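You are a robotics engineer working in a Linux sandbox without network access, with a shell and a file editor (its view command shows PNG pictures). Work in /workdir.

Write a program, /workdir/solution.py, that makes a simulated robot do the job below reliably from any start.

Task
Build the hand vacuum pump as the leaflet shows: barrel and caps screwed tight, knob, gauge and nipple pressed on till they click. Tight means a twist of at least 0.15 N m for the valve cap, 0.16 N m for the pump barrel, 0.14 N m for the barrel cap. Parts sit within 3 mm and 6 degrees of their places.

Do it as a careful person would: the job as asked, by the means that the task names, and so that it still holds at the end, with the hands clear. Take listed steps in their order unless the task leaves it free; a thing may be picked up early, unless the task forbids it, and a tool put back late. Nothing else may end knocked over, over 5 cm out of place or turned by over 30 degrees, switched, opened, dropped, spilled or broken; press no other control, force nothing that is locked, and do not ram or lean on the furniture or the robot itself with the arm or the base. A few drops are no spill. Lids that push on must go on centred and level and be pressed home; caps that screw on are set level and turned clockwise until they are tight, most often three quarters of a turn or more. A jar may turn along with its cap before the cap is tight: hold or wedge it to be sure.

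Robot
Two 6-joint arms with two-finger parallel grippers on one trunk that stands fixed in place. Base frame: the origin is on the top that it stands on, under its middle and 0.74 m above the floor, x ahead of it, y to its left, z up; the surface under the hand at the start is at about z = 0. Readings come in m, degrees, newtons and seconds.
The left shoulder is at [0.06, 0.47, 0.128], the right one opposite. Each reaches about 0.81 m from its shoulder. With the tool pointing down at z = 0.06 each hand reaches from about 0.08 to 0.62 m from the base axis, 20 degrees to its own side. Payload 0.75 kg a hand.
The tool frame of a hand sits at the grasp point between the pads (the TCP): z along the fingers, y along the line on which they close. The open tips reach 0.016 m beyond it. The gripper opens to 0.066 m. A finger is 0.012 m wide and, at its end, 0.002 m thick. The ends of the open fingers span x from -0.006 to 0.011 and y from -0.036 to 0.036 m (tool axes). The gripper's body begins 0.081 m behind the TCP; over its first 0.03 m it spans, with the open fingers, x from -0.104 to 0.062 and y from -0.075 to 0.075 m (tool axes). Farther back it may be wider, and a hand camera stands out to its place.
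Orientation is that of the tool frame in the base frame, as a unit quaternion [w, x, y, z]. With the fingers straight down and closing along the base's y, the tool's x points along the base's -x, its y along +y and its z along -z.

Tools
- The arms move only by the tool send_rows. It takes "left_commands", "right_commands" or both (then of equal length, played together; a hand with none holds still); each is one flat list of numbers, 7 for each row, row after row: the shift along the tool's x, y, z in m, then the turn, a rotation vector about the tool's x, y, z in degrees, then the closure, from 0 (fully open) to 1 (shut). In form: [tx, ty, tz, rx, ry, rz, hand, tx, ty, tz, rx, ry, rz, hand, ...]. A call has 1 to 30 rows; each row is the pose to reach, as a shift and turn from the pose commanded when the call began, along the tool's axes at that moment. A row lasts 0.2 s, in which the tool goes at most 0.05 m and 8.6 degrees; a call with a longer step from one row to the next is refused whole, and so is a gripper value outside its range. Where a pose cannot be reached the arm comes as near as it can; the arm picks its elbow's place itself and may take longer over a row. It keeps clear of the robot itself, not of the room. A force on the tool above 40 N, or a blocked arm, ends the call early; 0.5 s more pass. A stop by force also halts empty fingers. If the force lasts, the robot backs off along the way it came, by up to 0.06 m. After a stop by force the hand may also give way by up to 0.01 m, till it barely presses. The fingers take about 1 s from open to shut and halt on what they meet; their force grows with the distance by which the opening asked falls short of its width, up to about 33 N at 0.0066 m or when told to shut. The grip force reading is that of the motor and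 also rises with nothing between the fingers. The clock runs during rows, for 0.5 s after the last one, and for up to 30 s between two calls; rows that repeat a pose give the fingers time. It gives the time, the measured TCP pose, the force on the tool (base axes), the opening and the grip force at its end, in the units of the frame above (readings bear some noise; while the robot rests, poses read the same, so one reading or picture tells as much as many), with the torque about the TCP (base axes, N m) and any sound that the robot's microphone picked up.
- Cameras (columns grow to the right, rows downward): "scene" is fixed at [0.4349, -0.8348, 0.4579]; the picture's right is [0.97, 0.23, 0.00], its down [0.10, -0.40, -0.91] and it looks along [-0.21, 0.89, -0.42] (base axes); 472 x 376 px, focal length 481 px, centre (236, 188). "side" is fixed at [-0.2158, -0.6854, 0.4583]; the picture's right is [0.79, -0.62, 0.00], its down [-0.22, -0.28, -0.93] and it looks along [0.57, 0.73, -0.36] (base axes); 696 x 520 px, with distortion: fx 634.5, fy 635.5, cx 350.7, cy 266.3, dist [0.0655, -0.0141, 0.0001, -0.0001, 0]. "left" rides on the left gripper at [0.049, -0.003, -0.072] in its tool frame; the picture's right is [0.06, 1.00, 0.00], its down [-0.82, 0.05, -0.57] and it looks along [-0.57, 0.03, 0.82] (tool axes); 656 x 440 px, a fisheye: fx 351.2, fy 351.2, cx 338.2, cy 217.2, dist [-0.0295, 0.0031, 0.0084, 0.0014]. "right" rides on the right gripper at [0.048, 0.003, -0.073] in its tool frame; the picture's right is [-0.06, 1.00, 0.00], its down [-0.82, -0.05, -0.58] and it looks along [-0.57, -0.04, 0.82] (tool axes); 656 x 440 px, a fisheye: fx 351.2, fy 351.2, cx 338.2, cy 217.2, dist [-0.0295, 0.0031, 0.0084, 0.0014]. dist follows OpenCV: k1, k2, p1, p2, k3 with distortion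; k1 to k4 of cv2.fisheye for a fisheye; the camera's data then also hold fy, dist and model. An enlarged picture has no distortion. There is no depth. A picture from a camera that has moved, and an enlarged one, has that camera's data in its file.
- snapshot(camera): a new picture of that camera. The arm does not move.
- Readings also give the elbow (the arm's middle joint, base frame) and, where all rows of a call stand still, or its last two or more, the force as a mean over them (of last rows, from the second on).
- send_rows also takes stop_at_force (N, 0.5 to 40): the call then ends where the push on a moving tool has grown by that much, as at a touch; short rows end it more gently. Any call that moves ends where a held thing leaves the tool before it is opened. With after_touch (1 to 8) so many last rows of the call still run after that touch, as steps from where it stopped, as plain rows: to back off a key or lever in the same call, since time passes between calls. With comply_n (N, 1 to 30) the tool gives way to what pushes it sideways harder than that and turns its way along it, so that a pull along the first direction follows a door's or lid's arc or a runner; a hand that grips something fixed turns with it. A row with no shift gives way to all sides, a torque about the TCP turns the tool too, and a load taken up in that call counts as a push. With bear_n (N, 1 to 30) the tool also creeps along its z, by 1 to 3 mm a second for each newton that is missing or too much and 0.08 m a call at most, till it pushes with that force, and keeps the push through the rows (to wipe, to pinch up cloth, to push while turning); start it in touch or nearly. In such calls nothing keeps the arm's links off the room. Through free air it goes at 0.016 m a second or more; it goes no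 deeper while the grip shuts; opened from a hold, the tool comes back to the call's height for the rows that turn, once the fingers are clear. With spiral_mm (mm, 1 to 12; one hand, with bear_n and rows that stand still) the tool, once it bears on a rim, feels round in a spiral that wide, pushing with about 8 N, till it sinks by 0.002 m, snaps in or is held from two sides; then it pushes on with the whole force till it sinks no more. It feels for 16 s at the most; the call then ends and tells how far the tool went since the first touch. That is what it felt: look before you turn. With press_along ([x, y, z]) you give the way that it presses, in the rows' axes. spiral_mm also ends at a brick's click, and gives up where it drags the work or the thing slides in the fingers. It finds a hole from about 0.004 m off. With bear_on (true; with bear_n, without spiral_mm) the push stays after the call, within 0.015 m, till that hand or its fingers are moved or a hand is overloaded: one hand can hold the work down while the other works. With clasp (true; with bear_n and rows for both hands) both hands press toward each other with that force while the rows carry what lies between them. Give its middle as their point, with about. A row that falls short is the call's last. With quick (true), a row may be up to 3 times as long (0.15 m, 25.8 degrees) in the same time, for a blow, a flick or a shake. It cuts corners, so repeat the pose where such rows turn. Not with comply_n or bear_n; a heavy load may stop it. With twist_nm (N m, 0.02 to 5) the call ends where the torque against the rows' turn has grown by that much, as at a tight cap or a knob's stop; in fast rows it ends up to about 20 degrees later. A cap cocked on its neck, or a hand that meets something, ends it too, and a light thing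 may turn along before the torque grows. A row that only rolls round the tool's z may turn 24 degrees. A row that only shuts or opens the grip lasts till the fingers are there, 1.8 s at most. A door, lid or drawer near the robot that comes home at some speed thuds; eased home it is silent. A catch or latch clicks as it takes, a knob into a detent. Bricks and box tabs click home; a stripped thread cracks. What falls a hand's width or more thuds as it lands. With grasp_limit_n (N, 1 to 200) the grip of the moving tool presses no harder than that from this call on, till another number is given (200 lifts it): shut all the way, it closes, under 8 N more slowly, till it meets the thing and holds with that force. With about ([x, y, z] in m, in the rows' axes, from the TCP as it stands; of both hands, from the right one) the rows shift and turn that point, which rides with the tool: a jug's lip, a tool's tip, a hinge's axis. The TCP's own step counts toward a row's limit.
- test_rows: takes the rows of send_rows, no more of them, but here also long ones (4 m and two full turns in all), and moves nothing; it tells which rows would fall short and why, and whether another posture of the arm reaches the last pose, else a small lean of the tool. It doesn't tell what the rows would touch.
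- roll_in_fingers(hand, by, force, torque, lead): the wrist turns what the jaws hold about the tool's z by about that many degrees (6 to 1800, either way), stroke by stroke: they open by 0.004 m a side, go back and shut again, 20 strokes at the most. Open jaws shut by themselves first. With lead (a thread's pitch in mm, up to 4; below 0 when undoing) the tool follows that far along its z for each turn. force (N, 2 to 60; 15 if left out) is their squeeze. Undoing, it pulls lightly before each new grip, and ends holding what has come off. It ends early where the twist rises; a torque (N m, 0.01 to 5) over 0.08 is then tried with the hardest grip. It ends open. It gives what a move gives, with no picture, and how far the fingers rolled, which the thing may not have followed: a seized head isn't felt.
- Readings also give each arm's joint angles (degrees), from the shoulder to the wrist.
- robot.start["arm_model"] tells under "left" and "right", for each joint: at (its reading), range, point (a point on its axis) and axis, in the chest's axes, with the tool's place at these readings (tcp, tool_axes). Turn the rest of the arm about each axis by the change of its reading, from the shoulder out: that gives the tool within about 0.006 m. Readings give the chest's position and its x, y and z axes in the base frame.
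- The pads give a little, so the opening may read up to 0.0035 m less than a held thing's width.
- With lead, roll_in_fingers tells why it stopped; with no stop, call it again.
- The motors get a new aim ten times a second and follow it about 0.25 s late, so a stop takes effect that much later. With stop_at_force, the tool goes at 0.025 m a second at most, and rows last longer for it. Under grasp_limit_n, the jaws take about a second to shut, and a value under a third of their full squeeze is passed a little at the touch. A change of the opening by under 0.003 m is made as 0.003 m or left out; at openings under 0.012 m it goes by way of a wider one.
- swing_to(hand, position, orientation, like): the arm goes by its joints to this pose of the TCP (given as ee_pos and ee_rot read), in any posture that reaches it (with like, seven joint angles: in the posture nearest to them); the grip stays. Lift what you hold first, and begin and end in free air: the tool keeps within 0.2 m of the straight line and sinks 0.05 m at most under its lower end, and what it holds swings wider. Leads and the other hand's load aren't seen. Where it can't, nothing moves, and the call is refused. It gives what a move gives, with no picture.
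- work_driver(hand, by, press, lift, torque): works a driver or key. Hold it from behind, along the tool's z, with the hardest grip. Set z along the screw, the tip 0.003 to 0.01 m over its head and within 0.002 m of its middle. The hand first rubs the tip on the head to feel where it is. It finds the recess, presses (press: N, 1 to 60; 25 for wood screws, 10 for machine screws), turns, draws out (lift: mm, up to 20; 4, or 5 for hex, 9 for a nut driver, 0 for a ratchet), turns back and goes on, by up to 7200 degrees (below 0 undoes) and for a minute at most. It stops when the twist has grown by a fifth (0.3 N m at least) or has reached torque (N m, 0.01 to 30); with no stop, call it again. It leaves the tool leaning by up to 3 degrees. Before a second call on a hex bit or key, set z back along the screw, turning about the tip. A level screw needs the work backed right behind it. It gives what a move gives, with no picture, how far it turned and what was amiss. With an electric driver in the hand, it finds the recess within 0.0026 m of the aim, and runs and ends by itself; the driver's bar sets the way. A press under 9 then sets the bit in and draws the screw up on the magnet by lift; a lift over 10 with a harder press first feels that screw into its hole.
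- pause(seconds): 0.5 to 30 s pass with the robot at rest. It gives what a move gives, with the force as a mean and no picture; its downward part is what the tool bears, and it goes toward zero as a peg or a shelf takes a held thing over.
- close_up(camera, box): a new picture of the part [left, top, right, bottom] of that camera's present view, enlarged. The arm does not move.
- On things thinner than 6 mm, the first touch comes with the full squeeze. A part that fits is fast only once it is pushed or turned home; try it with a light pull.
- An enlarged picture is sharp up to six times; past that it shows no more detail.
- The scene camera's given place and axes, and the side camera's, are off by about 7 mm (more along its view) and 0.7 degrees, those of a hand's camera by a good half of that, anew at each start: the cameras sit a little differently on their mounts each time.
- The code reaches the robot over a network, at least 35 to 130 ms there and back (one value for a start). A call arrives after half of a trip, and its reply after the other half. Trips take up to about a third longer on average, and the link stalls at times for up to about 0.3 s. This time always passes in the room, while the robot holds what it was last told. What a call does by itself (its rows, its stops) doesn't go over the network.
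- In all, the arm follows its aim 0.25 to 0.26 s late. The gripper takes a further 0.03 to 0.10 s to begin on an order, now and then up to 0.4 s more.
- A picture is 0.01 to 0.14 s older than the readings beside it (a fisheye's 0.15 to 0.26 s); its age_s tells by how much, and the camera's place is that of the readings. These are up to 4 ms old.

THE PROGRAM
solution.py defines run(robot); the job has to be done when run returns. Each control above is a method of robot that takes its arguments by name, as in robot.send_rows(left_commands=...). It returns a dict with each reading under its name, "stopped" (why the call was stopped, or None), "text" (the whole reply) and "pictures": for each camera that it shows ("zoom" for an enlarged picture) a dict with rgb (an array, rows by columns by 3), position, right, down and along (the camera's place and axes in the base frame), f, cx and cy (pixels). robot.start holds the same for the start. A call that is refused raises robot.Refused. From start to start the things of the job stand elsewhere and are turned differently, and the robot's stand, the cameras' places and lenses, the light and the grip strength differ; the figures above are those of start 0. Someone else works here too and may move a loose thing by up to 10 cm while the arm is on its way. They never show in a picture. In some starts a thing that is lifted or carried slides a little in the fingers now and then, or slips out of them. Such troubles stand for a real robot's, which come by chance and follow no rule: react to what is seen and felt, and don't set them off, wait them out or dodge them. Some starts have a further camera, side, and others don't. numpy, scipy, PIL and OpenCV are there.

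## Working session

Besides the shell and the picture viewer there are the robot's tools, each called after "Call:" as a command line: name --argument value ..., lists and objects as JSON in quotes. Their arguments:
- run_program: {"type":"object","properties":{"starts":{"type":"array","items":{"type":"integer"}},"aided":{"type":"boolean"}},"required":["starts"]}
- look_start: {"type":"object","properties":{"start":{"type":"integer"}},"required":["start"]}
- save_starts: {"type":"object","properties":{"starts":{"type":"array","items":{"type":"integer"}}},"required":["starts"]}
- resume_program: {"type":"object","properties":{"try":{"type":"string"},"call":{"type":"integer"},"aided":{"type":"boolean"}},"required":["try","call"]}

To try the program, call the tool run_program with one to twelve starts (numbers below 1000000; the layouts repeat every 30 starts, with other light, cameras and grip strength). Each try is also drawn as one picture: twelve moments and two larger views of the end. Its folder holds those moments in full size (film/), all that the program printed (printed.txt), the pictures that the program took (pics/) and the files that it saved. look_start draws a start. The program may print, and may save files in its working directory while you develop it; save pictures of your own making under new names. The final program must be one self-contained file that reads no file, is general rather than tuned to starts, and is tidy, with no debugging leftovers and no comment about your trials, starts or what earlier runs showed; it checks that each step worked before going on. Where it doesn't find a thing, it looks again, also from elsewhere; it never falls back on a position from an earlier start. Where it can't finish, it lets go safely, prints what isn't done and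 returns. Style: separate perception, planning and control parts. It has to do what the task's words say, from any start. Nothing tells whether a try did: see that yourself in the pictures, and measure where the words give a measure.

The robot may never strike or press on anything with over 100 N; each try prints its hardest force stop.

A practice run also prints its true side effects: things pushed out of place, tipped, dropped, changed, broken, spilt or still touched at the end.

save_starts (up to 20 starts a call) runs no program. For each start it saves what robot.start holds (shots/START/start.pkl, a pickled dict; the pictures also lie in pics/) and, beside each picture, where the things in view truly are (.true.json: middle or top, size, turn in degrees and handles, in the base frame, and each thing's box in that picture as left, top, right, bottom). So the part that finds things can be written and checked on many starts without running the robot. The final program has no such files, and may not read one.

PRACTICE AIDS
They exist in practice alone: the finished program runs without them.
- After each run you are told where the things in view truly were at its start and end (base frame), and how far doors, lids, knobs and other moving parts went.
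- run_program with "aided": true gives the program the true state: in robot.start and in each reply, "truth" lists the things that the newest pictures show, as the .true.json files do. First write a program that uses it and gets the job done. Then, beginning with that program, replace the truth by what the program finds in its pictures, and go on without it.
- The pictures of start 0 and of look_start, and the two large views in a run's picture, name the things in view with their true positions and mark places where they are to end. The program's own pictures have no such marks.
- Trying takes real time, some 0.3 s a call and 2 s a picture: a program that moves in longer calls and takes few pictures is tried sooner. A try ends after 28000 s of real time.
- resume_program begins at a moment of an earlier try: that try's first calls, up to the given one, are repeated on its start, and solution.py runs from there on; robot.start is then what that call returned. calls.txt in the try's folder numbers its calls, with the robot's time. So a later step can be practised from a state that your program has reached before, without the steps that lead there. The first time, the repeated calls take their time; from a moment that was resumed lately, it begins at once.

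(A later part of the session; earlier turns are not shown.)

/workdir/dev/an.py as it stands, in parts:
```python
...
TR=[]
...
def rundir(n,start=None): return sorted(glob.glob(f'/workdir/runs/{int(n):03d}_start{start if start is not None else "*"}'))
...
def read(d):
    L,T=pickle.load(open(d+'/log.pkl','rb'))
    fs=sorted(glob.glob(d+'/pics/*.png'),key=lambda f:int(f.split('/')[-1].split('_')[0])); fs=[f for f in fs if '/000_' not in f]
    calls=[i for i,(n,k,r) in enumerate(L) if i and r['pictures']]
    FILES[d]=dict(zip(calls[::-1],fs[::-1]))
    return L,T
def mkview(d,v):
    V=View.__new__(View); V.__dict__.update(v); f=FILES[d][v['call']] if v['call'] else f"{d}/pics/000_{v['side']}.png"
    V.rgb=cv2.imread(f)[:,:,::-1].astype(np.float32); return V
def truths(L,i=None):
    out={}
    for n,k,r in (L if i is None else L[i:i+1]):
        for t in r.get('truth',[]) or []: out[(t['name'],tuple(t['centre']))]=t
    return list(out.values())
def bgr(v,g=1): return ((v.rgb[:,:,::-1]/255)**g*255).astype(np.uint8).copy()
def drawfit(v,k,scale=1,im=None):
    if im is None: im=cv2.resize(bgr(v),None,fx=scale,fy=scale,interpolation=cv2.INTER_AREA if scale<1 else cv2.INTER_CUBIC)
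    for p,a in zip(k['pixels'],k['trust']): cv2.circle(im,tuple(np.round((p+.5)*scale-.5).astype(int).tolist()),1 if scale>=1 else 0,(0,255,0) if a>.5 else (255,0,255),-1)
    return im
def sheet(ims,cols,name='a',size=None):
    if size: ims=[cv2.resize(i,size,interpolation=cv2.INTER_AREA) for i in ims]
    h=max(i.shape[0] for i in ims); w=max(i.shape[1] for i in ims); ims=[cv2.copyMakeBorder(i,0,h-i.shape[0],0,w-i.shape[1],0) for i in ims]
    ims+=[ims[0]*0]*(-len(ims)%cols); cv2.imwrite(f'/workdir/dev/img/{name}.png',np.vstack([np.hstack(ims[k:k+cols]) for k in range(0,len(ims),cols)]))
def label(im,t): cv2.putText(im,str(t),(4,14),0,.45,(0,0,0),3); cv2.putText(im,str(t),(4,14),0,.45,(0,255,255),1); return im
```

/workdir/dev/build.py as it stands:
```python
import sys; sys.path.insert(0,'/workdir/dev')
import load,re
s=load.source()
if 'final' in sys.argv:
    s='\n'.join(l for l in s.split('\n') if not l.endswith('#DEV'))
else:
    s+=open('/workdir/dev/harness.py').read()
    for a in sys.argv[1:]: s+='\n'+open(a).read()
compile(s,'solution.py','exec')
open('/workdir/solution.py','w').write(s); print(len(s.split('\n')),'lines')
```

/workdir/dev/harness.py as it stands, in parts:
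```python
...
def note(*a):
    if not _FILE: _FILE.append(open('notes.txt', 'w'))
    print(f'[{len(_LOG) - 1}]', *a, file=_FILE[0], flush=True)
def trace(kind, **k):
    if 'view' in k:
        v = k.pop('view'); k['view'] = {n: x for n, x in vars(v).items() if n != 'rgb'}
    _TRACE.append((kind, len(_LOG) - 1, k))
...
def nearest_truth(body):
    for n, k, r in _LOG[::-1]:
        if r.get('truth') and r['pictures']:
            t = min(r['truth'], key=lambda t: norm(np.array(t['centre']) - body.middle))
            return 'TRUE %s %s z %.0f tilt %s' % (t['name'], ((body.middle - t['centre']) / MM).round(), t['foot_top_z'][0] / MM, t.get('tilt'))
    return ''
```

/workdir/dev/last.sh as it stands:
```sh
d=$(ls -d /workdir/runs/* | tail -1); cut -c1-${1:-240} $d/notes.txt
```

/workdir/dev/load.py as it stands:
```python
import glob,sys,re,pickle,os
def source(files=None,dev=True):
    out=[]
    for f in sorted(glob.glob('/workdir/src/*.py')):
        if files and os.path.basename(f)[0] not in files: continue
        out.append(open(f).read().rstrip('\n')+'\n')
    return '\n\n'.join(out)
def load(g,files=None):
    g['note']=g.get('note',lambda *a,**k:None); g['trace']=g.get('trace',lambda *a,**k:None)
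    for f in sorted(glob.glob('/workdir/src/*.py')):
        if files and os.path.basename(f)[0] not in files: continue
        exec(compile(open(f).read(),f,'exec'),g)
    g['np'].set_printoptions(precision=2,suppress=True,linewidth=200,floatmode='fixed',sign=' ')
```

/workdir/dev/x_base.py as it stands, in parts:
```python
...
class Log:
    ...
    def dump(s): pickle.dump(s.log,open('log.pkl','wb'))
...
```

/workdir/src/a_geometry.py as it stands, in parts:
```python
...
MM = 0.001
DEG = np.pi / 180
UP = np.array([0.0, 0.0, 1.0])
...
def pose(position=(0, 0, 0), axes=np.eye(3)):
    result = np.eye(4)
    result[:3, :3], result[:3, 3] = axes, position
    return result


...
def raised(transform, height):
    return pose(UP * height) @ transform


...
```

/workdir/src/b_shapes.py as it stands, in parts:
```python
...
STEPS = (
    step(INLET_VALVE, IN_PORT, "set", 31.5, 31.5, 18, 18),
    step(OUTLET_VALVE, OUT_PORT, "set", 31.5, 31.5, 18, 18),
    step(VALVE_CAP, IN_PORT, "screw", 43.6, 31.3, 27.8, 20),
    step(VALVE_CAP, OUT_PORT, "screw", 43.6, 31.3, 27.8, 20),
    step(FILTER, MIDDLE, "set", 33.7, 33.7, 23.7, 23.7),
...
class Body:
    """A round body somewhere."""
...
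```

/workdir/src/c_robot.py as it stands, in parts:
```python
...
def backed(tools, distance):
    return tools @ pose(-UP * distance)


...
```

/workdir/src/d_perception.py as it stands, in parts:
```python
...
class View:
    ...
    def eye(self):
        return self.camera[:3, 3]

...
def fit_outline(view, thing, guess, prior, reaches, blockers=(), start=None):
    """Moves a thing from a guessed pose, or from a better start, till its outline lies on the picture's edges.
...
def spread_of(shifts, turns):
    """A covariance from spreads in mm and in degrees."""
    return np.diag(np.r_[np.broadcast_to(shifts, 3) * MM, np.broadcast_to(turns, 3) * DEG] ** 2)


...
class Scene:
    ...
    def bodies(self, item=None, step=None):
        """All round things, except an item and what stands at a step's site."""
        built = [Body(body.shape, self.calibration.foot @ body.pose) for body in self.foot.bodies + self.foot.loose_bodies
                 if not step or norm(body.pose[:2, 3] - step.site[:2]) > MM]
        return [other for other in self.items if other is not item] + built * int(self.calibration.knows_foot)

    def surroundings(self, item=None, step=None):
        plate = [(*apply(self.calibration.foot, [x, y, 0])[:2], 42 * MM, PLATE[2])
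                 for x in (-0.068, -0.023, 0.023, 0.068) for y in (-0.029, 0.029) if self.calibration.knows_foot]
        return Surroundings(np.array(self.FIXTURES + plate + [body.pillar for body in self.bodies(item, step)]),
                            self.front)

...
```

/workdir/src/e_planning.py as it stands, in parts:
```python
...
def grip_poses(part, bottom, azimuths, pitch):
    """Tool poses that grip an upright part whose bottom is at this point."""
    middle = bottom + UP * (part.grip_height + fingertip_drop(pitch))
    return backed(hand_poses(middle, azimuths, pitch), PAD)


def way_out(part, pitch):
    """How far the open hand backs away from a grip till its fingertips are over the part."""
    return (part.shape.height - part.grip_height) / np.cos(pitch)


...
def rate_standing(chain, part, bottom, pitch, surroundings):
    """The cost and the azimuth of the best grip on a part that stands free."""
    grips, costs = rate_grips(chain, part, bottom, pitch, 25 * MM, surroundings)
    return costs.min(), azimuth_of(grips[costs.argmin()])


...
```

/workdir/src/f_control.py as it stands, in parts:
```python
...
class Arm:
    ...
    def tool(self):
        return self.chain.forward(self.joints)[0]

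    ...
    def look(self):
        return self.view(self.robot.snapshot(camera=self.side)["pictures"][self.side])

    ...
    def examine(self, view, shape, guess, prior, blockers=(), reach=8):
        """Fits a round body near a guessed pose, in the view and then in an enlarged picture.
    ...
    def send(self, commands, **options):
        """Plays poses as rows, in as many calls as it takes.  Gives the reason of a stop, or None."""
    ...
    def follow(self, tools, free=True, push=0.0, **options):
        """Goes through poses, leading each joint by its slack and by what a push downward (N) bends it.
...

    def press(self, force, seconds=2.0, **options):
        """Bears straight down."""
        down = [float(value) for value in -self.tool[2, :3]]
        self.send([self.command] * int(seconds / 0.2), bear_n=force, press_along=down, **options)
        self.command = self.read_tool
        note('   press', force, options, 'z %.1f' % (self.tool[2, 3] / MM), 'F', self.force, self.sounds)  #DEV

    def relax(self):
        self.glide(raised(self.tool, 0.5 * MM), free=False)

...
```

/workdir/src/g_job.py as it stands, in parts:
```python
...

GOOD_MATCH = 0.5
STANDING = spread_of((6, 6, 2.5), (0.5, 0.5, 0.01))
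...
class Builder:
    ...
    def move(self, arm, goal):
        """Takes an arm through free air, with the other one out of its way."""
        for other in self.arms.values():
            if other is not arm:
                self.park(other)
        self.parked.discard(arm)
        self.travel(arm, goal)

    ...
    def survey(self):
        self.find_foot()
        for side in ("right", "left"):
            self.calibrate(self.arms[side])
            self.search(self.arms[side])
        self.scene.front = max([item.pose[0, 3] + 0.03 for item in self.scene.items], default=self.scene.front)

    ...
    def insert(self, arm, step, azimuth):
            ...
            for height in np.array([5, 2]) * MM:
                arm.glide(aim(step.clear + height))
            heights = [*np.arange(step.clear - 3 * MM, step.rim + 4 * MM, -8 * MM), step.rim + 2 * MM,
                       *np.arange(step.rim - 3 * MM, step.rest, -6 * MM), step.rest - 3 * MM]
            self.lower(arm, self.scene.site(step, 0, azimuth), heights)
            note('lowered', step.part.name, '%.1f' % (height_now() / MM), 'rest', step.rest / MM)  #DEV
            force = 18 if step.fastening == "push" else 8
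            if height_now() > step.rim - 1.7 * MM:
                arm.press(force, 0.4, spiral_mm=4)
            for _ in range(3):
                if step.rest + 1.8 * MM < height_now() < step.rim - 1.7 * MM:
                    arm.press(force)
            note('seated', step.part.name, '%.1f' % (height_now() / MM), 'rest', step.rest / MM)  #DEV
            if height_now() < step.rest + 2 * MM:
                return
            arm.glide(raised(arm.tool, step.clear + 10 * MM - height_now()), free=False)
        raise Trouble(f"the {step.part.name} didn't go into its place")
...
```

Call:
run_program --starts '[40]' --aided true

```text
start 40: the program ran to its end; ended at 190 s after 116 calls; force stops 0; side effects: pump inlet is still touched; picture: runs/024_start40/film.png
truly, at the start (base frame, m): pump foot middle [0.344, -0.006, 0.018], turned -7.0 degrees; air filter middle [0.267, 0.214, 0.017], turned -90.0 degrees; inlet valve middle [0.355, 0.213, 0.017], turned -90.0 degrees; outlet valve middle [0.443, 0.213, 0.017], turned -90.0 degrees; piston spring middle [0.27, -0.182, 0.025], turned -90.0 degrees; piston middle [0.446, -0.182, 0.041], turned -90.0 degrees; valve cap middle [0.326, 0.462, 0.015], turned -173.0 degrees; valve cap middle [0.356, 0.309, 0.019], turned -90.0 degrees; pump barrel middle [0.446, -0.278, 0.049], turned -90.0 degrees; barrel cap middle [0.358, -0.278, 0.014], turned -90.0 degrees; pump knob middle [0.358, -0.182, 0.021], turned -90.0 degrees; vacuum gauge middle [0.27, -0.278, 0.019], turned -90.0 degrees; hose nipple middle [0.444, 0.309, 0.021], turned -90.0 degrees; pump barrel tray middle [0.37, -0.23, 0.006], turned -90.0 degrees; pump valve tray middle [0.368, 0.261, 0.006], turned -90.0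 degrees; hand pump leaflet middle [0.627, 0.31, 0.133], turned -90.0 degrees
truly, at the end (base frame, m): pump foot middle [0.344, -0.006, 0.018], turned -7.0 degrees; air filter middle [0.267, 0.214, 0.017], turned -90.0 degrees; inlet valve middle [0.276, 0.028, 0.045], turned -84.0 degrees; outlet valve middle [0.443, 0.213, 0.017], turned -90.0 degrees; piston spring middle [0.27, -0.182, 0.025], turned -90.0 degrees; piston middle [0.446, -0.182, 0.041], turned -90.0 degrees; valve cap middle [0.326, 0.462, 0.015], turned -173.0 degrees; valve cap middle [0.356, 0.309, 0.019], turned -90.0 degrees; pump barrel middle [0.446, -0.278, 0.049], turned -90.0 degrees; barrel cap middle [0.358, -0.278, 0.014], turned -90.0 degrees; pump knob middle [0.358, -0.182, 0.021], turned -90.0 degrees; vacuum gauge middle [0.27, -0.278, 0.019], turned -90.0 degrees; hose nipple middle [0.444, 0.309, 0.021], turned -90.0 degrees; pump valve tray middle [0.368, 0.261, 0.006], turned -90.0 degrees; dishcloth middle [0.323, -0.57, 0.018], its own corners [[0.313, -0.483, 0.003], [0.255, -0.606, 0.001], [0.365, -0.666, 0.001], [0.408, -0.456, 0.001]], 29% lying open; pump barrel tray middle [0.37, -0.23, 0.006], turned -90.0 degrees
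CRASH
```

```bash
cd /workdir; sh dev/last.sh 170 | grep -v '\] move' | head -130
```

```text
[3] foot lost []
[3] search_foot right 0.87 [ 0.35 -0.01  0.00] 350.0
[3] foot right support 0.62 n 600 miss [348.57 -10.41   5.22] [-0.82 -1.37 -7.86] surprise 3
[5] foot right support 0.59 n 600 miss [ 5.43 -0.65 -0.03] [-0.85 -0.37 -0.02] surprise 2
[7] foot right support 0.63 n 600 miss [-0.13 -0.19  0.25] [-0.31  0.18 -0.02] surprise 1
[9] foot right support 0.54 n 600 miss [-1.27 -1.07  1.12] [ 0.18  0.47  0.37] surprise 6
[11] foot right support 0.58 n 600 miss [-0.49 -0.52 -0.05] [-0.03  0.14  0.24] surprise 2
[13] foot right support 0.58 n 600 miss [ 0.51  0.36 -0.98] [ 0.25  0.25  0.18] surprise 6
[15] foot right support 0.50 n 535 miss [-0.38 -0.58  0.16] [ 0.39  0.33 -0.02] surprise 5
[15] state right [-0.03 -0.01  0.07  1.75 -0.71 -0.67] [ 0.17 -2.87  3.52] [ 0.04  0.26 -0.02] foot [341.78  -1.04] -6.584787590489122
[18] candidate inlet valve score 0.70 match 0.57 [ 349.74  211.69   11.18] TRUE inlet valve [-5.00 -1.00  7.00] z 4 tilt 0
[19] candidate outlet valve score 0.54 match 0.60 [ 435.50  211.23   11.28] TRUE outlet valve [-8.00 -2.00  7.00] z 4 tilt 0
[20] candidate air filter score 0.44 match 0.74 [ 263.34  215.81    6.55] TRUE air filter [-4.00  2.00  2.00] z 4 tilt 0
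[23] candidate pump knob score 0.97 match 0.59 [ 358.75 -176.34    1.02] TRUE pump knob [ 1.00  6.00 -3.00] z 4 tilt 0
[24] candidate piston score 0.85 match 0.82 [ 446.11 -175.71    3.85] TRUE piston [-0.00  6.00 -0.00] z 4 tilt 0
[25] candidate piston spring score 0.79 match 0.56 [ 269.48 -177.27   -0.49] TRUE piston spring [-1.00  5.00 -4.00] z 4 tilt 0
[28] candidate barrel cap score 0.95 match 0.62 [ 358.36 -273.31    8.48] TRUE barrel cap [ 0.00  5.00  4.00] z 4 tilt 0
[29] candidate vacuum gauge score 0.86 match 0.61 [ 270.29 -273.52    1.80] TRUE vacuum gauge [ 0.00  4.00 -3.00] z 4 tilt 0
[30] candidate pump barrel score 0.82 match 0.72 [ 448.43 -272.05    2.82] TRUE pump barrel [ 1.00  6.00 -1.00] z 4 tilt 0
[38] foot left support 0.50 n 600 miss [ 5.43  0.51  2.26] [ 0.52 -1.21 -3.92] surprise 3
[40] foot left support 0.61 n 600 miss [-1.78  0.98  1.03] [ 0.22 -0.49  0.06] surprise 2
[42] foot left support 0.57 n 600 miss [-1.98  0.51 -2.21] [ 0.49  0.27  0.24] surprise 6
[44] foot left support 0.55 n 600 miss [-1.59 -3.01 -0.20] [-0.19  0.14  0.09] surprise 13
[46] foot left support 0.57 n 600 miss [-0.31 -0.67  1.11] [-0.13  0.01 -0.10] surprise 6
[48] foot left support 0.62 n 600 miss [-0.33  0.42  0.16] [ 0.15  0.13  0.08] surprise 2
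[48] state left [ 0.79  0.07  0.10 -1.40 -0.08 -2.73] [-2.40  2.29  2.75] [ 0.37 -0.28 -0.07] foot [347.23  -5.40] -6.970035083808075
[55] candidate valve cap score 0.96 match 0.47 [ 358.42  310.51    1.62] TRUE valve cap [ 2.00  1.00 -3.00] z 4 tilt 0
[56] candidate hose nipple score 0.77 match 0.76 [448.71 310.41  -0.87] TRUE hose nipple [ 5.00  1.00 -4.00] z 4 tilt 0
[59] candidate valve cap score 0.90 match 0.51 [ 358.31  309.60    1.09] TRUE valve cap [ 2.00  1.00 -3.00] z 4 tilt 0
[62] candidate valve cap score 0.77 match 0.40 [325.73 462.76  -2.26] TRUE valve cap [-0.00  1.00 -3.00] z 0 tilt 0
[63] candidate valve cap score 0.42 match 0.26 [ 328.05  460.43   10.35] TRUE valve cap [ 2.00 -2.00 10.00] z 0 tilt 0
[63] PLAN inlet valve left cost 0.1 pitch 0 take -42 give -23 None
[67] confirm inlet valve match 0.55 [ 6.01  3.60 -3.29] [ 355.74  215.29    7.89]
[68]    glide left [ 0.66  0.01 -2.91] [ 0.52  0.31  0.15] z 54.6 F [-0.80  0.00  3.50] 
[70] confirm inlet valve match 0.58 [ 0.10 -0.03 -1.08] [ 355.84  215.26    6.82]
[71]    glide left [ 1.75 -0.60 -0.90] [-0.32  0.02  0.18] z 48.4 F [ 1.60 -2.10  4.00] 
[72]    glide left [ 0.91 -0.05  0.07] [ 0.27 -0.09 -0.06] z 43.4 F [ 1.20  0.50  4.50] 
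[73]    glide left [ 0.45  0.44  0.71] [-0.12  0.17 -0.15] z 40.0 F [ 0.40 -1.90  4.20] 
[74] gripped inlet valve 13.3
[75]    glide left [-2.39  1.40 -1.01] [-0.04  0.03  0.07] z 63.8 F [-0.70 -0.50 -5.70] 
[77] foot left support 0.64 n 378 miss [ 0.09  0.18 -0.50] [-0.41  0.07  0.00] surprise 4
[78] in hand inlet valve match 0.69 [ 0.38  0.53 -0.22] [ 0.02 -0.85]
[79]    glide left [ 1.83 -1.41 -1.12] [ 0.41 -0.46 -0.01] z 73.6 F [-0.60 -0.90  3.10] 
[80] foot left support 0.66 n 307 miss [-0.22 -0.46 -1.11] [-0.01  0.09 -0.10] surprise 10
[81] in hand inlet valve match 0.67 [-0.18 -0.47  0.03] [ 0.03  0.02]
[82]    glide left [ 0.08 -1.11 -2.52] [ 0.13 -0.07 -0.06] z 67.2 F [  5.30 -13.90   0.40] 
[83]    glide left [-0.32 -0.52 -0.60] [-0.09 -0.02 -0.05] z 66.1 F [  6.40 -13.90  -0.60] 
[84]    glide left [ 0.08 -0.13  0.31] [-0.04  0.20  0.16] z 67.0 F [ 4.00 -7.10 -2.30] 
[85]    glide left [-1.02  0.58  2.11] [-0.06  0.08  0.07] z 63.8 F [ 1.40 -2.10  4.40] 
[86]    glide left [-1.09 -0.00  2.32] [-0.43  0.04 -0.15] z 58.0 F [-0.50 -2.50  3.90] 
[87]    glide left [-0.98  0.42  6.51] [-0.44 -0.08  0.11] z 54.7 F [ 0.40 -3.10 11.50] 
[87] lowered inlet valve 21.5 rest 18.0
[88]    press 8 {} z 54.6 F [-0.80 -1.30 10.70] []
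[89]    press 8 {} z 54.6 F [-0.60  0.20 11.50] []
[90]    press 8 {} z 54.6 F [-0.50  0.00 11.30] []
[90] seated inlet valve 21.4 rest 18.0
[91]    glide left [ -0.46   1.06 -14.10] [ 0.91  0.40  0.18] z 60.6 F [ 0.00  0.00 -7.50] 
[92]    glide left [-0.86  1.36 -8.40] [ 0.71  0.39  0.26] z 66.3 F [-5.10  7.40 -1.60] 
[93] foot left support 0.63 n 261 miss [-0.06  0.11  0.78] [-0.05  0.05 -0.02] surprise 4
[94] in hand inlet valve match 0.69 [-0.69  0.15 -1.59] [-0.05  5.54]
[95]    glide left [ -1.32   0.93 -11.02] [ 0.96  0.76 -0.10] z 60.2 F [  5.80 -13.80  -1.80] 
[96]    glide left [-2.01  1.56 -6.06] [ 0.45  0.05 -0.10] z 62.2 F [  5.80 -13.90  -1.40] 
[97]    glide left [ 0.10  1.04 -1.63] [ 0.13  0.24 -0.02] z 66.6 F [-1.90  0.10 -6.00] 
[98]    glide left [ 1.61  0.26  4.45] [-0.06 -0.07  0.09] z 67.7 F [ 1.60 -3.20  8.20] 
[98] lowered inlet valve 32.9 rest 18.0
[99] send_rows >> the left tool went since the first touch: [-0.0093, 0.0031, -0.0082] | stopped in row 2 (left hand): it sank and bears again, or is held from two sides;
[99]    press 8 {'spiral_mm': 4} z 59.5 F [ 0.20 -2.00  0.70] []
[100]    press 8 {} z 59.4 F [  0.30   0.20  11.90] []
[101]    press 8 {} z 59.4 F [-0.70 -0.60  9.80] []
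[102]    press 8 {} z 59.4 F [-1.10  0.30 13.00] []
[102] seated inlet valve 24.7 rest 18.0
[103]    glide left [ -0.58   1.15 -11.82] [ 0.90  0.40  0.25] z 64.4 F [-0.40  0.60 -5.20] 
[104]    glide left [ -5.86   1.38 -14.01] [ 1.40  1.13 -0.22] z 62.2 F [-9.10 15.90 -1.60] 
[105] foot left support 0.62 n 215 miss [ 0.30 -0.36  0.54] [ 0.11  0.15  0.02] surprise 4
[106] in hand inlet valve match 0.47 [ 0.10  0.50  0.72] [ 0.07 -0.26]
[107]    glide left [-2.12 -0.09 -6.12] [ 0.66  0.38 -0.12] z 65.1 F [-2.10  0.30 -3.60] 
[108]    glide left [ 4.84 -0.80 -0.56] [-0.53 -0.65  0.20] z 67.7 F [  4.70 -14.40  -0.30] 
[109]    glide left [ 2.74 -0.93  0.36] [-0.58 -0.40 -0.03] z 68.6 F [ 3.60 -8.20 -3.10] 
[110]    glide left [ 2.05 -1.23  3.66] [-0.69 -0.38  0.09] z 66.9 F [ 2.20 -4.50  7.30] 
[111]    glide left [ 1.96 -1.22  9.67] [-0.95 -0.44  0.20] z 66.9 F [  0.60   1.90  12.80] 
[111] lowered inlet valve 32.2 rest 18.0
[112] send_rows >> the left tool went since the first touch: [-0.0095, 0.0045, -0.0068] | stopped in row 2 (left hand): it sank and bears again, or is held from two sides
[112]    press 8 {'spiral_mm': 4} z 60.4 F [ 0.40 -1.40  0.70] []
[113]    press 8 {} z 60.2 F [-0.60 -1.70 10.00] []
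[114]    press 8 {} z 60.1 F [ 0.80 -1.20 11.40] []
[115]    press 8 {} z 60.0 F [-0.40  0.00 10.70] []
[115] seated inlet valve 25.3 rest 18.0
[116]    glide left [ -0.07   1.35 -11.91] [ 0.76  0.31  0.11] z 64.3 F [-0.60  0.90 -5.10] 
[116] TROUBLE the inlet valve didn't go into its place
[116] Traceback (most recent call last):
  File "solution.py", line 1621, in run
    try: _run(_Log(robot))
         ~~~~^^^^^^^^^^^^^
  File "solution.py", line 1578, in run
    builder.build(step)
    ~~~~~~~~~~~~~^^^^^^
  File "solution.py", line 1564, in build
    self.persist(self.place, step)
    ~~~~~~~~~~~~^^^^^^^^^^^^^^^^^^
  File "solution.py", line 1557, in persist
    return action(*arguments)
  File "solution.py", line 1503, in place
    self.insert(arm, step, transfer.give)
    ~~~~~~~~~~~^^^^^^^^^^^^^^^^^^^^^^^^^^
  File "solution.py", line 1480, in insert
    raise Trouble(f"the {step.part.name} didn't go into its place")
<run_path>.Trouble: the inlet valve didn't go into its place

[116] END real 172 s, cpu 16 s, sim 189.9
```

```bash
cd /workdir/dev; cat > z1.py <<'E'
from an import *
# usage: z1.py run start cols calls...
d=rundir(sys.argv[1],sys.argv[2])[0]; L,T=read(d); want=list(map(int,sys.argv[4:])); ims=[]; size=min(656,1500//int(sys.argv[3]))
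for c in want:
    fits=[k for kind,i,k in T if kind=='fit' and k['view']['call']==c]
    if not fits: print('none',c); continue
    k=fits[-1]; v=mkview(d,k['view']); sc=size/v.size[0]; ims.append(label(drawfit(v,k,sc),'%d %.2f'%(c,k['trust'].mean())))
sheet(ims,int(sys.argv[3]))
E
python3 z1.py 24 40 4 18 20 23 24 25 28 29 30 55 56 70 81
```

```text
(no output)
```

View /workdir/dev/img/a.png

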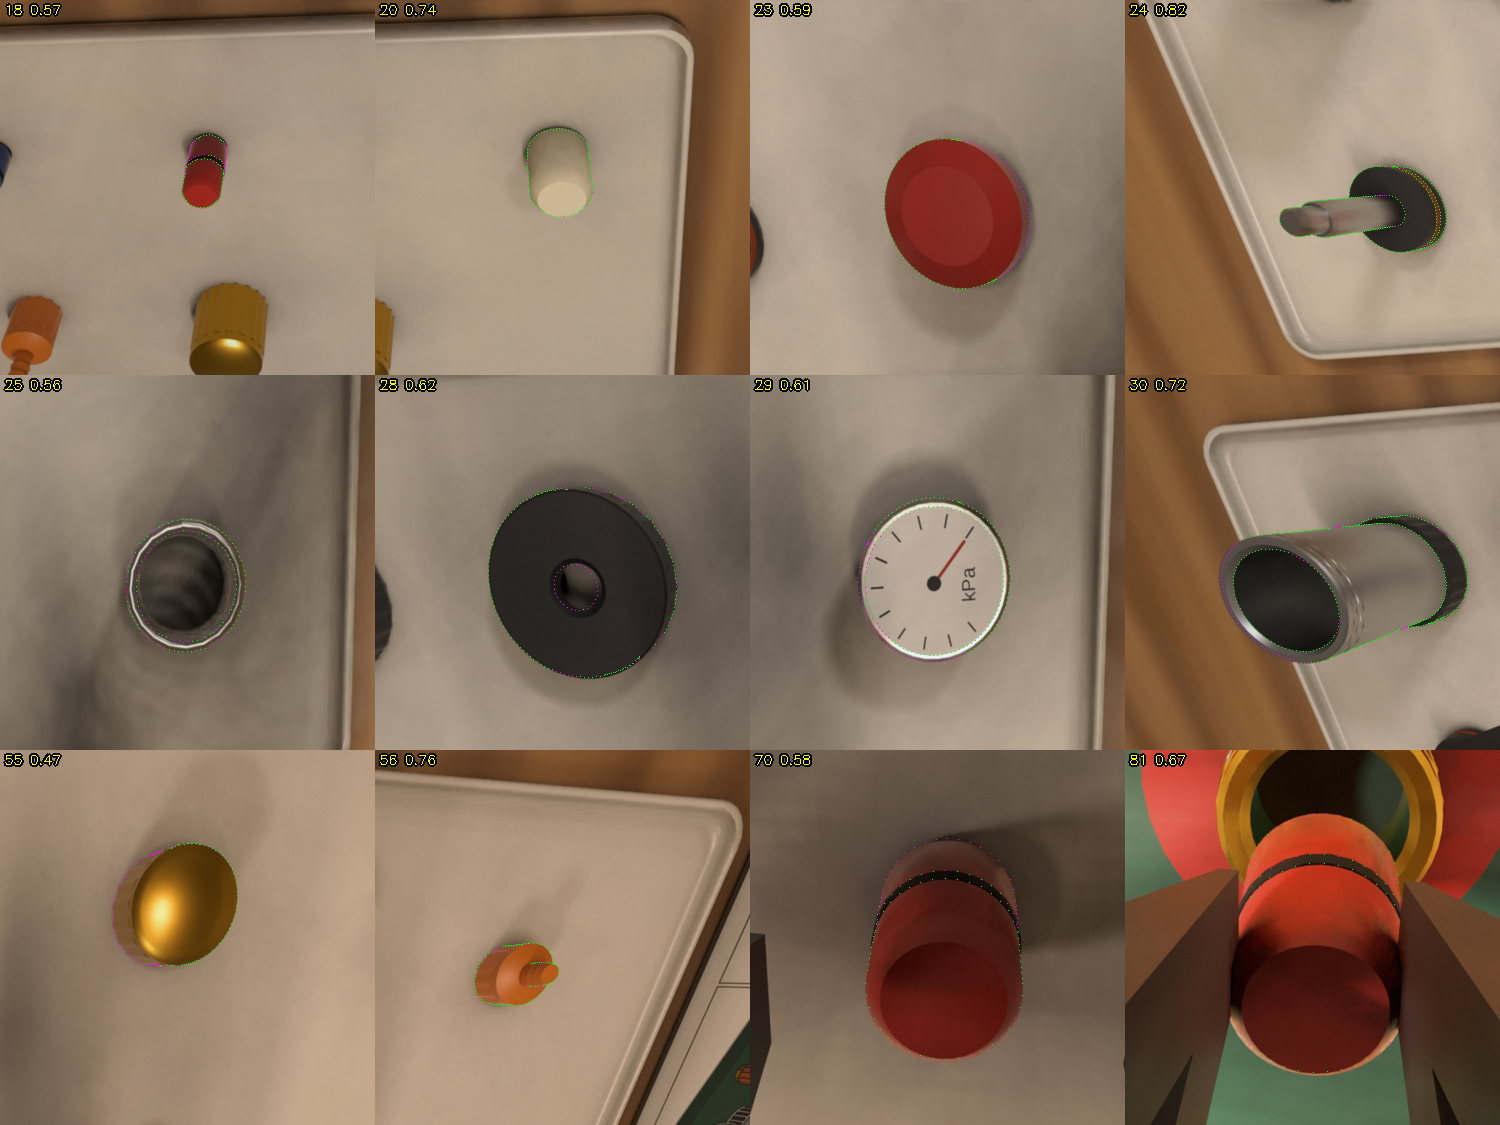

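```bash
cd /workdir; python3 - <<'E'
p='src/f_control.py'; s=open(p).read()
a=s.index("    def press("); b=s.index("    def relax(")
s=s[:a]+'''    def press(self, force):
        """Pushes straight down on what bears the hand."""
        self.follow([raised(self.tool, -0.5 * MM)] * 1, free=False, push=force)
        note('   press', force, 'z %.1f' % (self.tool[2, 3] / MM), 'F', self.force, self.sounds)  #DEV

    def feel_around(self, force):
        """Spirals on a rim till the load sinks into the hole."""
        down = [float(value) for value in -self.tool[2, :3]]
        self.send([self.command] * 2, bear_n=force, press_along=down, spiral_mm=4)
        note('   spiral z %.1f' % (self.tool[2, 3] / MM), 'F', self.force, self.sounds)  #DEV

'''.replace("] * 1","]")+s[b:]
open(p,'w').write(s)
p='src/g_job.py'; s=open(p).read()
s=s.replace("arm.press(force, 0.4, spiral_mm=4)","arm.feel_around(8)").replace("GOOD_MATCH = 0.5","GOOD_MATCH = 0.4")
open(p,'w').write(s)
E
cat > dev/y2.py <<'E'
def _run(robot):
    b=Builder(robot); b.survey()
    for item in sorted(b.scene.items,key=lambda i:-i.pose[1,3]):
        arm=b.arms['left' if item.pose[1,3]>0 else 'right']; part=item.part
        for pitch in (0,38,-20):
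            pitch*=DEG; cost,az=rate_standing(arm.chain,part,item.pose[:3,3],pitch,b.scene.surroundings(item))
            if cost>2: continue
            b.move(arm,backed(grip_poses(part,item.pose[:3,3],az,pitch)[0],way_out(part,pitch)+20*MM))
            body,match=arm.examine(arm.look(),item.shape,pose(item.pose[:3,3]*[1,1,0]+UP*.003),STANDING,b.scene.bodies(item))
            trace('sample',name=part.name,pitch=pitch,truth=nearest_truth(body)); note('sample',part.name,round(pitch/DEG),'%.2f'%match,body.pose[:3,3]/MM,nearest_truth(body))
E
python3 dev/build.py dev/y2.py
```

```text
1647 lines
```

Call:
run_program --starts '[31,38,42,49]' --aided true

```text
start 31: the program ran to its end; ended at 229 s after 169 calls; force stops 0; side effects: none; picture: runs/025_start31/film.png
truly, at the start (base frame, m): pump foot middle [0.343, -0.104, 0.018], turned -22.0 degrees; air filter middle [0.27, 0.142, 0.017], turned -90.0 degrees; inlet valve middle [0.358, 0.142, 0.017], turned -90.0 degrees; outlet valve middle [0.446, 0.142, 0.017], turned -90.0 degrees; piston spring middle [0.27, -0.282, 0.025], turned -90.0 degrees; piston middle [0.446, -0.282, 0.041], turned -90.0 degrees; valve cap middle [0.275, 0.332, 0.015], turned -14.0 degrees; valve cap middle [0.358, 0.238, 0.019], turned -90.0 degrees; pump barrel middle [0.446, -0.378, 0.049], turned -90.0 degrees; barrel cap middle [0.358, -0.378, 0.014], turned -90.0 degrees; pump knob middle [0.358, -0.282, 0.021], turned -90.0 degrees; vacuum gauge middle [0.27, -0.378, 0.019], turned -90.0 degrees; hose nipple middle [0.446, 0.238, 0.021], turned -90.0 degrees; pump valve tray middle [0.37, 0.19, 0.006], turned -90.0 degrees; pump barrel tray middle [0.37, -0.33, 0.006], turned -90.0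 degrees; hand pump leaflet middle [0.627, 0.21, 0.133], turned -90.0 degrees
truly, at the end (base frame, m): pump foot middle [0.343, -0.104, 0.018], turned -22.0 degrees; air filter middle [0.27, 0.142, 0.017], turned -90.0 degrees; inlet valve middle [0.358, 0.142, 0.017], turned -90.0 degrees; outlet valve middle [0.446, 0.142, 0.017], turned -90.0 degrees; piston spring middle [0.27, -0.282, 0.025], turned -90.0 degrees; piston middle [0.446, -0.282, 0.041], turned -90.0 degrees; valve cap middle [0.275, 0.332, 0.015], turned -14.0 degrees; valve cap middle [0.358, 0.238, 0.019], turned -90.0 degrees; pump barrel middle [0.446, -0.378, 0.049], turned -90.0 degrees; barrel cap middle [0.358, -0.378, 0.014], turned -90.0 degrees; pump knob middle [0.358, -0.282, 0.021], turned -90.0 degrees; vacuum gauge middle [0.27, -0.378, 0.019], turned -90.0 degrees; hose nipple middle [0.446, 0.238, 0.021], turned -90.0 degrees; pump barrel tray middle [0.37, -0.33, 0.006], turned -90.0 degrees; dishcloth middle [0.323, -0.67, 0.018], its own corners [[0.313, -0.583, 0.003], [0.255, -0.706, 0.001], [0.365, -0.766, 0.001], [0.408, -0.556, 0.001]], 29% lying open; pump valve tray middle [0.37, 0.19, 0.006], turned -90.0 degrees

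start 38: the program ran to its end; ended at 230 s after 170 calls; force stops 0; side effects: none; picture: runs/025_start38/film.png
truly, at the start (base frame, m): pump foot middle [0.287, 0.008, 0.018], turned -159.0 degrees; air filter middle [0.22, 0.192, 0.017], turned -90.0 degrees; inlet valve middle [0.308, 0.192, 0.017], turned -90.0 degrees; outlet valve middle [0.396, 0.192, 0.017], turned -90.0 degrees; piston spring middle [0.22, -0.232, 0.025], turned -90.0 degrees; piston middle [0.396, -0.232, 0.041], turned -90.0 degrees; valve cap middle [0.212, 0.262, 0.019], turned 93.0 degrees; valve cap middle [0.308, 0.288, 0.019], turned -90.0 degrees; pump barrel middle [0.396, -0.328, 0.049], turned -90.0 degrees; barrel cap middle [0.308, -0.328, 0.014], turned -90.0 degrees; pump knob middle [0.308, -0.232, 0.021], turned -90.0 degrees; vacuum gauge middle [0.22, -0.328, 0.019], turned -90.0 degrees; hose nipple middle [0.396, 0.288, 0.021], turned -90.0 degrees; pump valve tray middle [0.32, 0.24, 0.006], turned -90.0 degrees; pump barrel tray middle [0.32, -0.28, 0.006], turned -90.0 degrees; hand pump leaflet middle [0.577, 0.26, 0.133], turned -90.0 degrees
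truly, at the end (base frame, m): pump foot middle [0.287, 0.008, 0.018], turned -159.0 degrees; air filter middle [0.22, 0.192, 0.017], turned -90.0 degrees; inlet valve middle [0.308, 0.192, 0.017], turned -90.0 degrees; outlet valve middle [0.396, 0.192, 0.017], turned -90.0 degrees; piston spring middle [0.22, -0.232, 0.025], turned -90.0 degrees; piston middle [0.396, -0.232, 0.041], turned -90.0 degrees; valve cap middle [0.212, 0.262, 0.019], turned 93.0 degrees; valve cap middle [0.308, 0.288, 0.019], turned -90.0 degrees; pump barrel middle [0.396, -0.328, 0.049], turned -90.0 degrees; barrel cap middle [0.308, -0.328, 0.014], turned -90.0 degrees; pump knob middle [0.308, -0.232, 0.021], turned -90.0 degrees; vacuum gauge middle [0.22, -0.328, 0.019], turned -90.0 degrees; hose nipple middle [0.396, 0.288, 0.021], turned -90.0 degrees; pump barrel tray middle [0.32, -0.28, 0.006], turned -90.0 degrees; pump valve tray middle [0.32, 0.24, 0.006], turned -90.0 degrees; dishcloth middle [0.272, -0.621, 0.018], its own corners [[0.263, -0.533, 0.003], [0.205, -0.656, 0.001], [0.315, -0.716, 0.001], [0.358, -0.507, 0.001]], 29% lying open

start 42: the program ran to its end; ended at 238 s after 170 calls; force stops 0; side effects: none; picture: runs/025_start42/film.png
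truly, at the start (base frame, m): pump foot middle [0.329, -0.02, 0.018], turned -6.0 degrees; air filter middle [0.255, 0.175, 0.017], turned -88.0 degrees; inlet valve middle [0.343, 0.178, 0.017], turned -88.0 degrees; outlet valve middle [0.431, 0.181, 0.017], turned -88.0 degrees; piston spring middle [0.27, -0.232, 0.025], turned -90.0 degrees; piston middle [0.446, -0.232, 0.041], turned -90.0 degrees; valve cap middle [0.253, 0.385, 0.015], turned -54.0 degrees; valve cap middle [0.34, 0.274, 0.019], turned -88.0 degrees; pump barrel middle [0.446, -0.328, 0.049], turned -90.0 degrees; barrel cap middle [0.358, -0.328, 0.014], turned -90.0 degrees; pump knob middle [0.358, -0.232, 0.021], turned -90.0 degrees; vacuum gauge middle [0.27, -0.328, 0.019], turned -90.0 degrees; hose nipple middle [0.428, 0.277, 0.021], turned -88.0 degrees; pump valve tray middle [0.353, 0.227, 0.006], turned -88.0 degrees; pump barrel tray middle [0.37, -0.28, 0.006], turned -90.0 degrees; hand pump leaflet middle [0.632, 0.268, 0.133], turned -91.0 degrees
truly, at the end (base frame, m): pump foot middle [0.329, -0.02, 0.018], turned -6.0 degrees; air filter middle [0.255, 0.175, 0.017], turned -88.0 degrees; inlet valve middle [0.343, 0.178, 0.017], turned -88.0 degrees; outlet valve middle [0.431, 0.181, 0.017], turned -88.0 degrees; piston spring middle [0.27, -0.232, 0.025], turned -90.0 degrees; piston middle [0.446, -0.232, 0.041], turned -90.0 degrees; valve cap middle [0.253, 0.385, 0.015], turned -54.0 degrees; valve cap middle [0.34, 0.274, 0.019], turned -88.0 degrees; pump barrel middle [0.446, -0.328, 0.049], turned -90.0 degrees; barrel cap middle [0.358, -0.328, 0.014], turned -90.0 degrees; pump knob middle [0.358, -0.232, 0.021], turned -90.0 degrees; vacuum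 gauge middle [0.27, -0.328, 0.019], turned -90.0 degrees; hose nipple middle [0.428, 0.277, 0.021], turned -88.0 degrees; pump barrel tray middle [0.37, -0.28, 0.006], turned -90.0 degrees; dishcloth middle [0.323, -0.62, 0.018], its own corners [[0.313, -0.533, 0.003], [0.255, -0.656, 0.001], [0.365, -0.716, 0.001], [0.408, -0.506, 0.001]], 29% lying open; pump valve tray middle [0.353, 0.227, 0.006], turned -88.0 degrees

start 49: the program ran to its end; ended at 219 s after 157 calls; force stops 0; side effects: none; picture: runs/025_start49/film.png
truly, at the start (base frame, m): pump foot middle [0.314, -0.115, 0.018], turned -76.0 degrees; air filter middle [0.263, 0.088, 0.017], turned -91.0 degrees; inlet valve middle [0.351, 0.086, 0.017], turned -91.0 degrees; outlet valve middle [0.439, 0.085, 0.017], turned -91.0 degrees; piston spring middle [0.27, -0.332, 0.025], turned -90.0 degrees; piston middle [0.446, -0.332, 0.041], turned -90.0 degrees; valve cap middle [0.14, 0.135, 0.015], turned 13.0 degrees; valve cap middle [0.352, 0.182, 0.019], turned -91.0 degrees; pump barrel middle [0.446, -0.428, 0.049], turned -90.0 degrees; barrel cap middle [0.358, -0.428, 0.014], turned -90.0 degrees; pump knob middle [0.358, -0.332, 0.021], turned -90.0 degrees; vacuum gauge middle [0.27, -0.428, 0.019], turned -90.0 degrees; hose nipple middle [0.44, 0.181, 0.021], turned -91.0 degrees; pump valve tray middle [0.364, 0.134, 0.006], turned -91.0 degrees; hand pump leaflet middle [0.631, 0.158, 0.133], turned -90.0 degrees; pump barrel tray middle [0.37, -0.38, 0.006], turned -90.0 degrees
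truly, at the end (base frame, m): pump foot middle [0.314, -0.115, 0.018], turned -76.0 degrees; air filter middle [0.263, 0.088, 0.017], turned -91.0 degrees; inlet valve middle [0.351, 0.086, 0.017], turned -91.0 degrees; outlet valve middle [0.439, 0.085, 0.017], turned -91.0 degrees; piston spring middle [0.27, -0.332, 0.025], turned -90.0 degrees; piston middle [0.446, -0.332, 0.041], turned -90.0 degrees; valve cap middle [0.14, 0.135, 0.015], turned 13.0 degrees; valve cap middle [0.352, 0.182, 0.019], turned -91.0 degrees; pump barrel middle [0.412, -0.383, 0.049], turned -91.0 degrees; barrel cap middle [0.358, -0.428, 0.014], turned -90.0 degrees; pump knob middle [0.358, -0.332, 0.021], turned -90.0 degrees; vacuum gauge middle [0.27, -0.428, 0.019], turned -90.0 degrees; hose nipple middle [0.44, 0.181, 0.021], turned -91.0 degrees; pump barrel tray middle [0.37, -0.38, 0.006], turned -90.0 degrees; dishcloth middle [0.322, -0.721, 0.018], its own corners [[0.313, -0.633, 0.003], [0.255, -0.756, 0.001], [0.365, -0.816, 0.001], [0.408, -0.607, 0.001]], 29% lying open; pump valve tray middle [0.364, 0.134, 0.006], turned -91.0 degrees
```

```bash
cd /workdir; grep -h "candidate" runs/025*/notes.txt | awk '{m=0; for(i=1;i<=NF;i++) if($i=="match") m=$(i+1); if (m<0.5) print}' | cut -c1-150; echo; grep -h "barrel \|Trace\|Trouble" runs/025_start49/notes.txt | cut -c1-150; cd dev; cat > z2.py <<'E'
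from an import *
PARTS={s.part.name:s.part for s in STEPS}
S=[]
for d in rundir(25):
    L,T=read(d); last=None
    for kind,i,k in T:
        if kind=='examine': last=k
        if kind=='sample':
            t=min([t for t in truths(L,i)+truths(L,i-1)+truths(L,0) if t['name']==k['name']],key=lambda t:norm(np.array(t['centre'][:2])-last['pose'][:2,3]))
            S.append(dict(d=d,name=k['name'],pitch=k['pitch'],view=last['view'],pose=last['pose'],z=t['foot_top_z'][0],match=last['match'],support=last['support'],size=t['size']))
pickle.dump(S,open('samples.pkl','wb'))
for n in PARTS:
    r=[x for x in S if x['name']==n and x['match']>.25]
    dz=np.array([x['pose'][2,3]-x['z'] for x in r]); h=np.array([x['view']['camera'][2,3]-x['z']-PARTS[n].shape.height/2 for x in r])
    print(n,r[0]['size'],len(r),'dz',np.percentile(dz/MM,[10,50,90]),'scale %.3f'%(1+np.median(dz/h)),'match',np.percentile([x['match'] for x in r],[0,50]),'support',np.percentile([x['support'] for x in r],[0,50]))
E
python3 z2.py
```

```text
[28] candidate vacuum gauge score 0.39 match 0.21 [ 244.25 -244.99    3.88] TRUE piston spring [-26.00  37.00  -6.00] z 4 tilt 0
[60] candidate valve cap score 0.78 match 0.46 [ 277.98  329.96    0.45] TRUE valve cap [ 3.00 -2.00  0.00] z 0 tilt 0
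[25] candidate pump barrel score 0.44 match 0.30 [ 223.66 -194.85    4.82] TRUE piston spring [  4.00  36.00  25.00] z 4 tilt 0
[26] candidate vacuum gauge score 0.42 match 0.24 [ 204.87 -192.22    3.80] TRUE piston spring [-15.00  40.00  -7.00] z 4 tilt 0
[27] candidate piston spring score 0.38 match 0.27 [ 436.47 -187.31    2.79] TRUE piston [ 41.00  44.00 -17.00] z 4 tilt 0
[31] candidate piston spring score 0.87 match 0.47 [ 222.72 -233.15    3.26] TRUE piston spring [ 3.00 -1.00 -1.00] z 4 tilt 0
[24] candidate pump barrel score 0.40 match 0.18 [ 437.49 -188.94   -2.93] TRUE piston [-9.00 43.00  1.00] z 4 tilt 0
[31] candidate vacuum gauge score 0.40 match 0.25 [ 246.99 -198.00    7.83] TRUE piston spring [-23.00  34.00  -2.00] z 4 tilt 0
[57] candidate valve cap score 0.92 match 0.47 [ 341.60  275.14    1.64] TRUE valve cap [ 2.00  1.00 -3.00] z 4 tilt 0
[31] candidate pump barrel score 0.39 match 0.25 [ 434.42 -290.27   -1.91] TRUE piston [-12.00  41.00   2.00] z 4 tilt 0
[32] candidate pump barrel score 0.39 match 0.26 [ 435.02 -290.09   -2.66] TRUE piston [-11.00  41.00   1.00] z 4 tilt 0

[31] candidate pump barrel score 0.39 match 0.25 [ 434.42 -290.27   -1.91] TRUE piston [-12.00  41.00   2.00] z 4 tilt 0
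[32] candidate pump barrel score 0.39 match 0.26 [ 435.02 -290.09   -2.66] TRUE piston [-11.00  41.00   1.00] z 4 tilt 0
[35] candidate barrel cap score 0.95 match 0.69 [ 356.31 -425.37    9.56] TRUE barrel cap [-2.00  3.00  5.00] z 4 tilt 0
[36] candidate pump barrel score 0.88 match 0.76 [ 446.31 -425.34    3.68] TRUE pump barrel [-0.00  3.00 -0.00] z 4 tilt 0
[133] sample pump barrel 0 0.25 [ 445.95 -430.87    4.22] TRUE pump barrel [ 34.00 -48.00   0.00] z 4 tilt 0
[136] sample pump barrel 38 0.34 [ 431.69 -428.76    7.54] TRUE pump barrel [ 20.00 -46.00   4.00] z 4 tilt 0
[139] sample pump barrel -20 0.21 [ 446.62 -423.40    1.71] TRUE pump barrel [ 35.00 -40.00  -2.00] z 4 tilt 0
[142] sample barrel cap 0 0.73 [ 357.67 -430.68    8.60] TRUE barrel cap [-0.00 -3.00  4.00] z 4 tilt 0
[145] sample barrel cap 38 0.75 [ 357.53 -431.64    7.20] TRUE barrel cap [-1.00 -4.00  3.00] z 4 tilt 0
[148] sample barrel cap -20 0.93 [ 358.11 -429.82    9.35] TRUE barrel cap [ 0.00 -2.00  5.00] z 4 tilt 0
inlet valve [0.015, 0.015, 0.026] 10 dz [ 2.88  3.38  4.53] scale 1.032 match [ 0.51  0.63] support [ 0.51  0.63]
outlet valve [0.015, 0.015, 0.026] 9 dz [ 2.70  3.12  3.93] scale 1.033 match [ 0.44  0.49] support [ 0.44  0.49]
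valve cap [0.032, 0.032, 0.029] 21 dz [-1.38 -0.42  0.53] scale 0.996 match [ 0.37  0.51] support [ 0.37  0.51]
air filter [0.024, 0.024, 0.026] 12 dz [-0.18  0.54  1.24] scale 1.004 match [ 0.29  0.69] support [ 0.29  0.72]
piston spring [0.031, 0.031, 0.042] 12 dz [-7.54 -6.02 -1.43] scale 0.954 match [ 0.70  0.75] support [ 0.70  0.75]
pump barrel [0.047, 0.047, 0.09] 11 dz [-1.79 -0.51  0.22] scale 0.997 match [ 0.25  0.76] support [ 0.25  0.76]
piston [0.033, 0.033, 0.073] 12 dz [-0.94  0.35  0.70] scale 1.002 match [ 0.27  0.83] support [ 0.36  0.83]
barrel cap [0.052, 0.052, 0.02] 12 dz [ 2.83  4.25  5.26] scale 1.038 match [ 0.65  0.72] support [ 0.65  0.72]
pump knob [0.04, 0.04, 0.034] 12 dz [-1.42 -0.63  0.32] scale 0.995 match [ 0.55  0.69] support [ 0.55  0.69]
hose nipple [0.022, 0.022, 0.035] 11 dz [-1.75 -0.59 -0.15] scale 0.992 match [ 0.33  0.81] support [ 0.43  0.81]
vacuum gauge [0.04, 0.04, 0.029] 12 dz [-0.79  0.30  0.87] scale 1.002 match [ 0.29  0.83] support [ 0.75  0.83]
```

```bash
cd /workdir/dev; cat > z3.py <<'E'
from an import *
PARTS={s.part.name:s.part for s in STEPS}
S=pickle.load(open('samples.pkl','rb'))
for d in set(x['d'] for x in S): read(d)
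ims=[]
for n in sys.argv[1].split(','):
    for p in (0,38):
        x=[x for x in S if x['name']==n and abs(x['pitch']/DEG-p)<1 and x['d'].endswith(sys.argv[2])][0]; v=mkview(x['d'],x['view']); sh=PARTS[n].shape
        g=x['pose'].copy(); ray=g[:3,3]-v.eye; g[:3,3]=v.eye+ray*(x['z']-v.eye[2])/ray[2]
        TR.clear(); f=fit_outline(v,Body(sh,pose()),g,spread_of((3,3,.01),(.3,.3,.01)),(2,1.2,.7,.5))
        ims.append(label(drawfit(v,TR[-1][1],.76,cv2.resize(bgr(v,.6),None,fx=.76,fy=.76,interpolation=cv2.INTER_AREA)),n))
sheet(ims,3)
E
sed -i 's/1 if scale>=1 else 0,/1,/' an.py; python3 z3.py "barrel cap,piston spring,valve cap" 38
```

```text
(no output)
```

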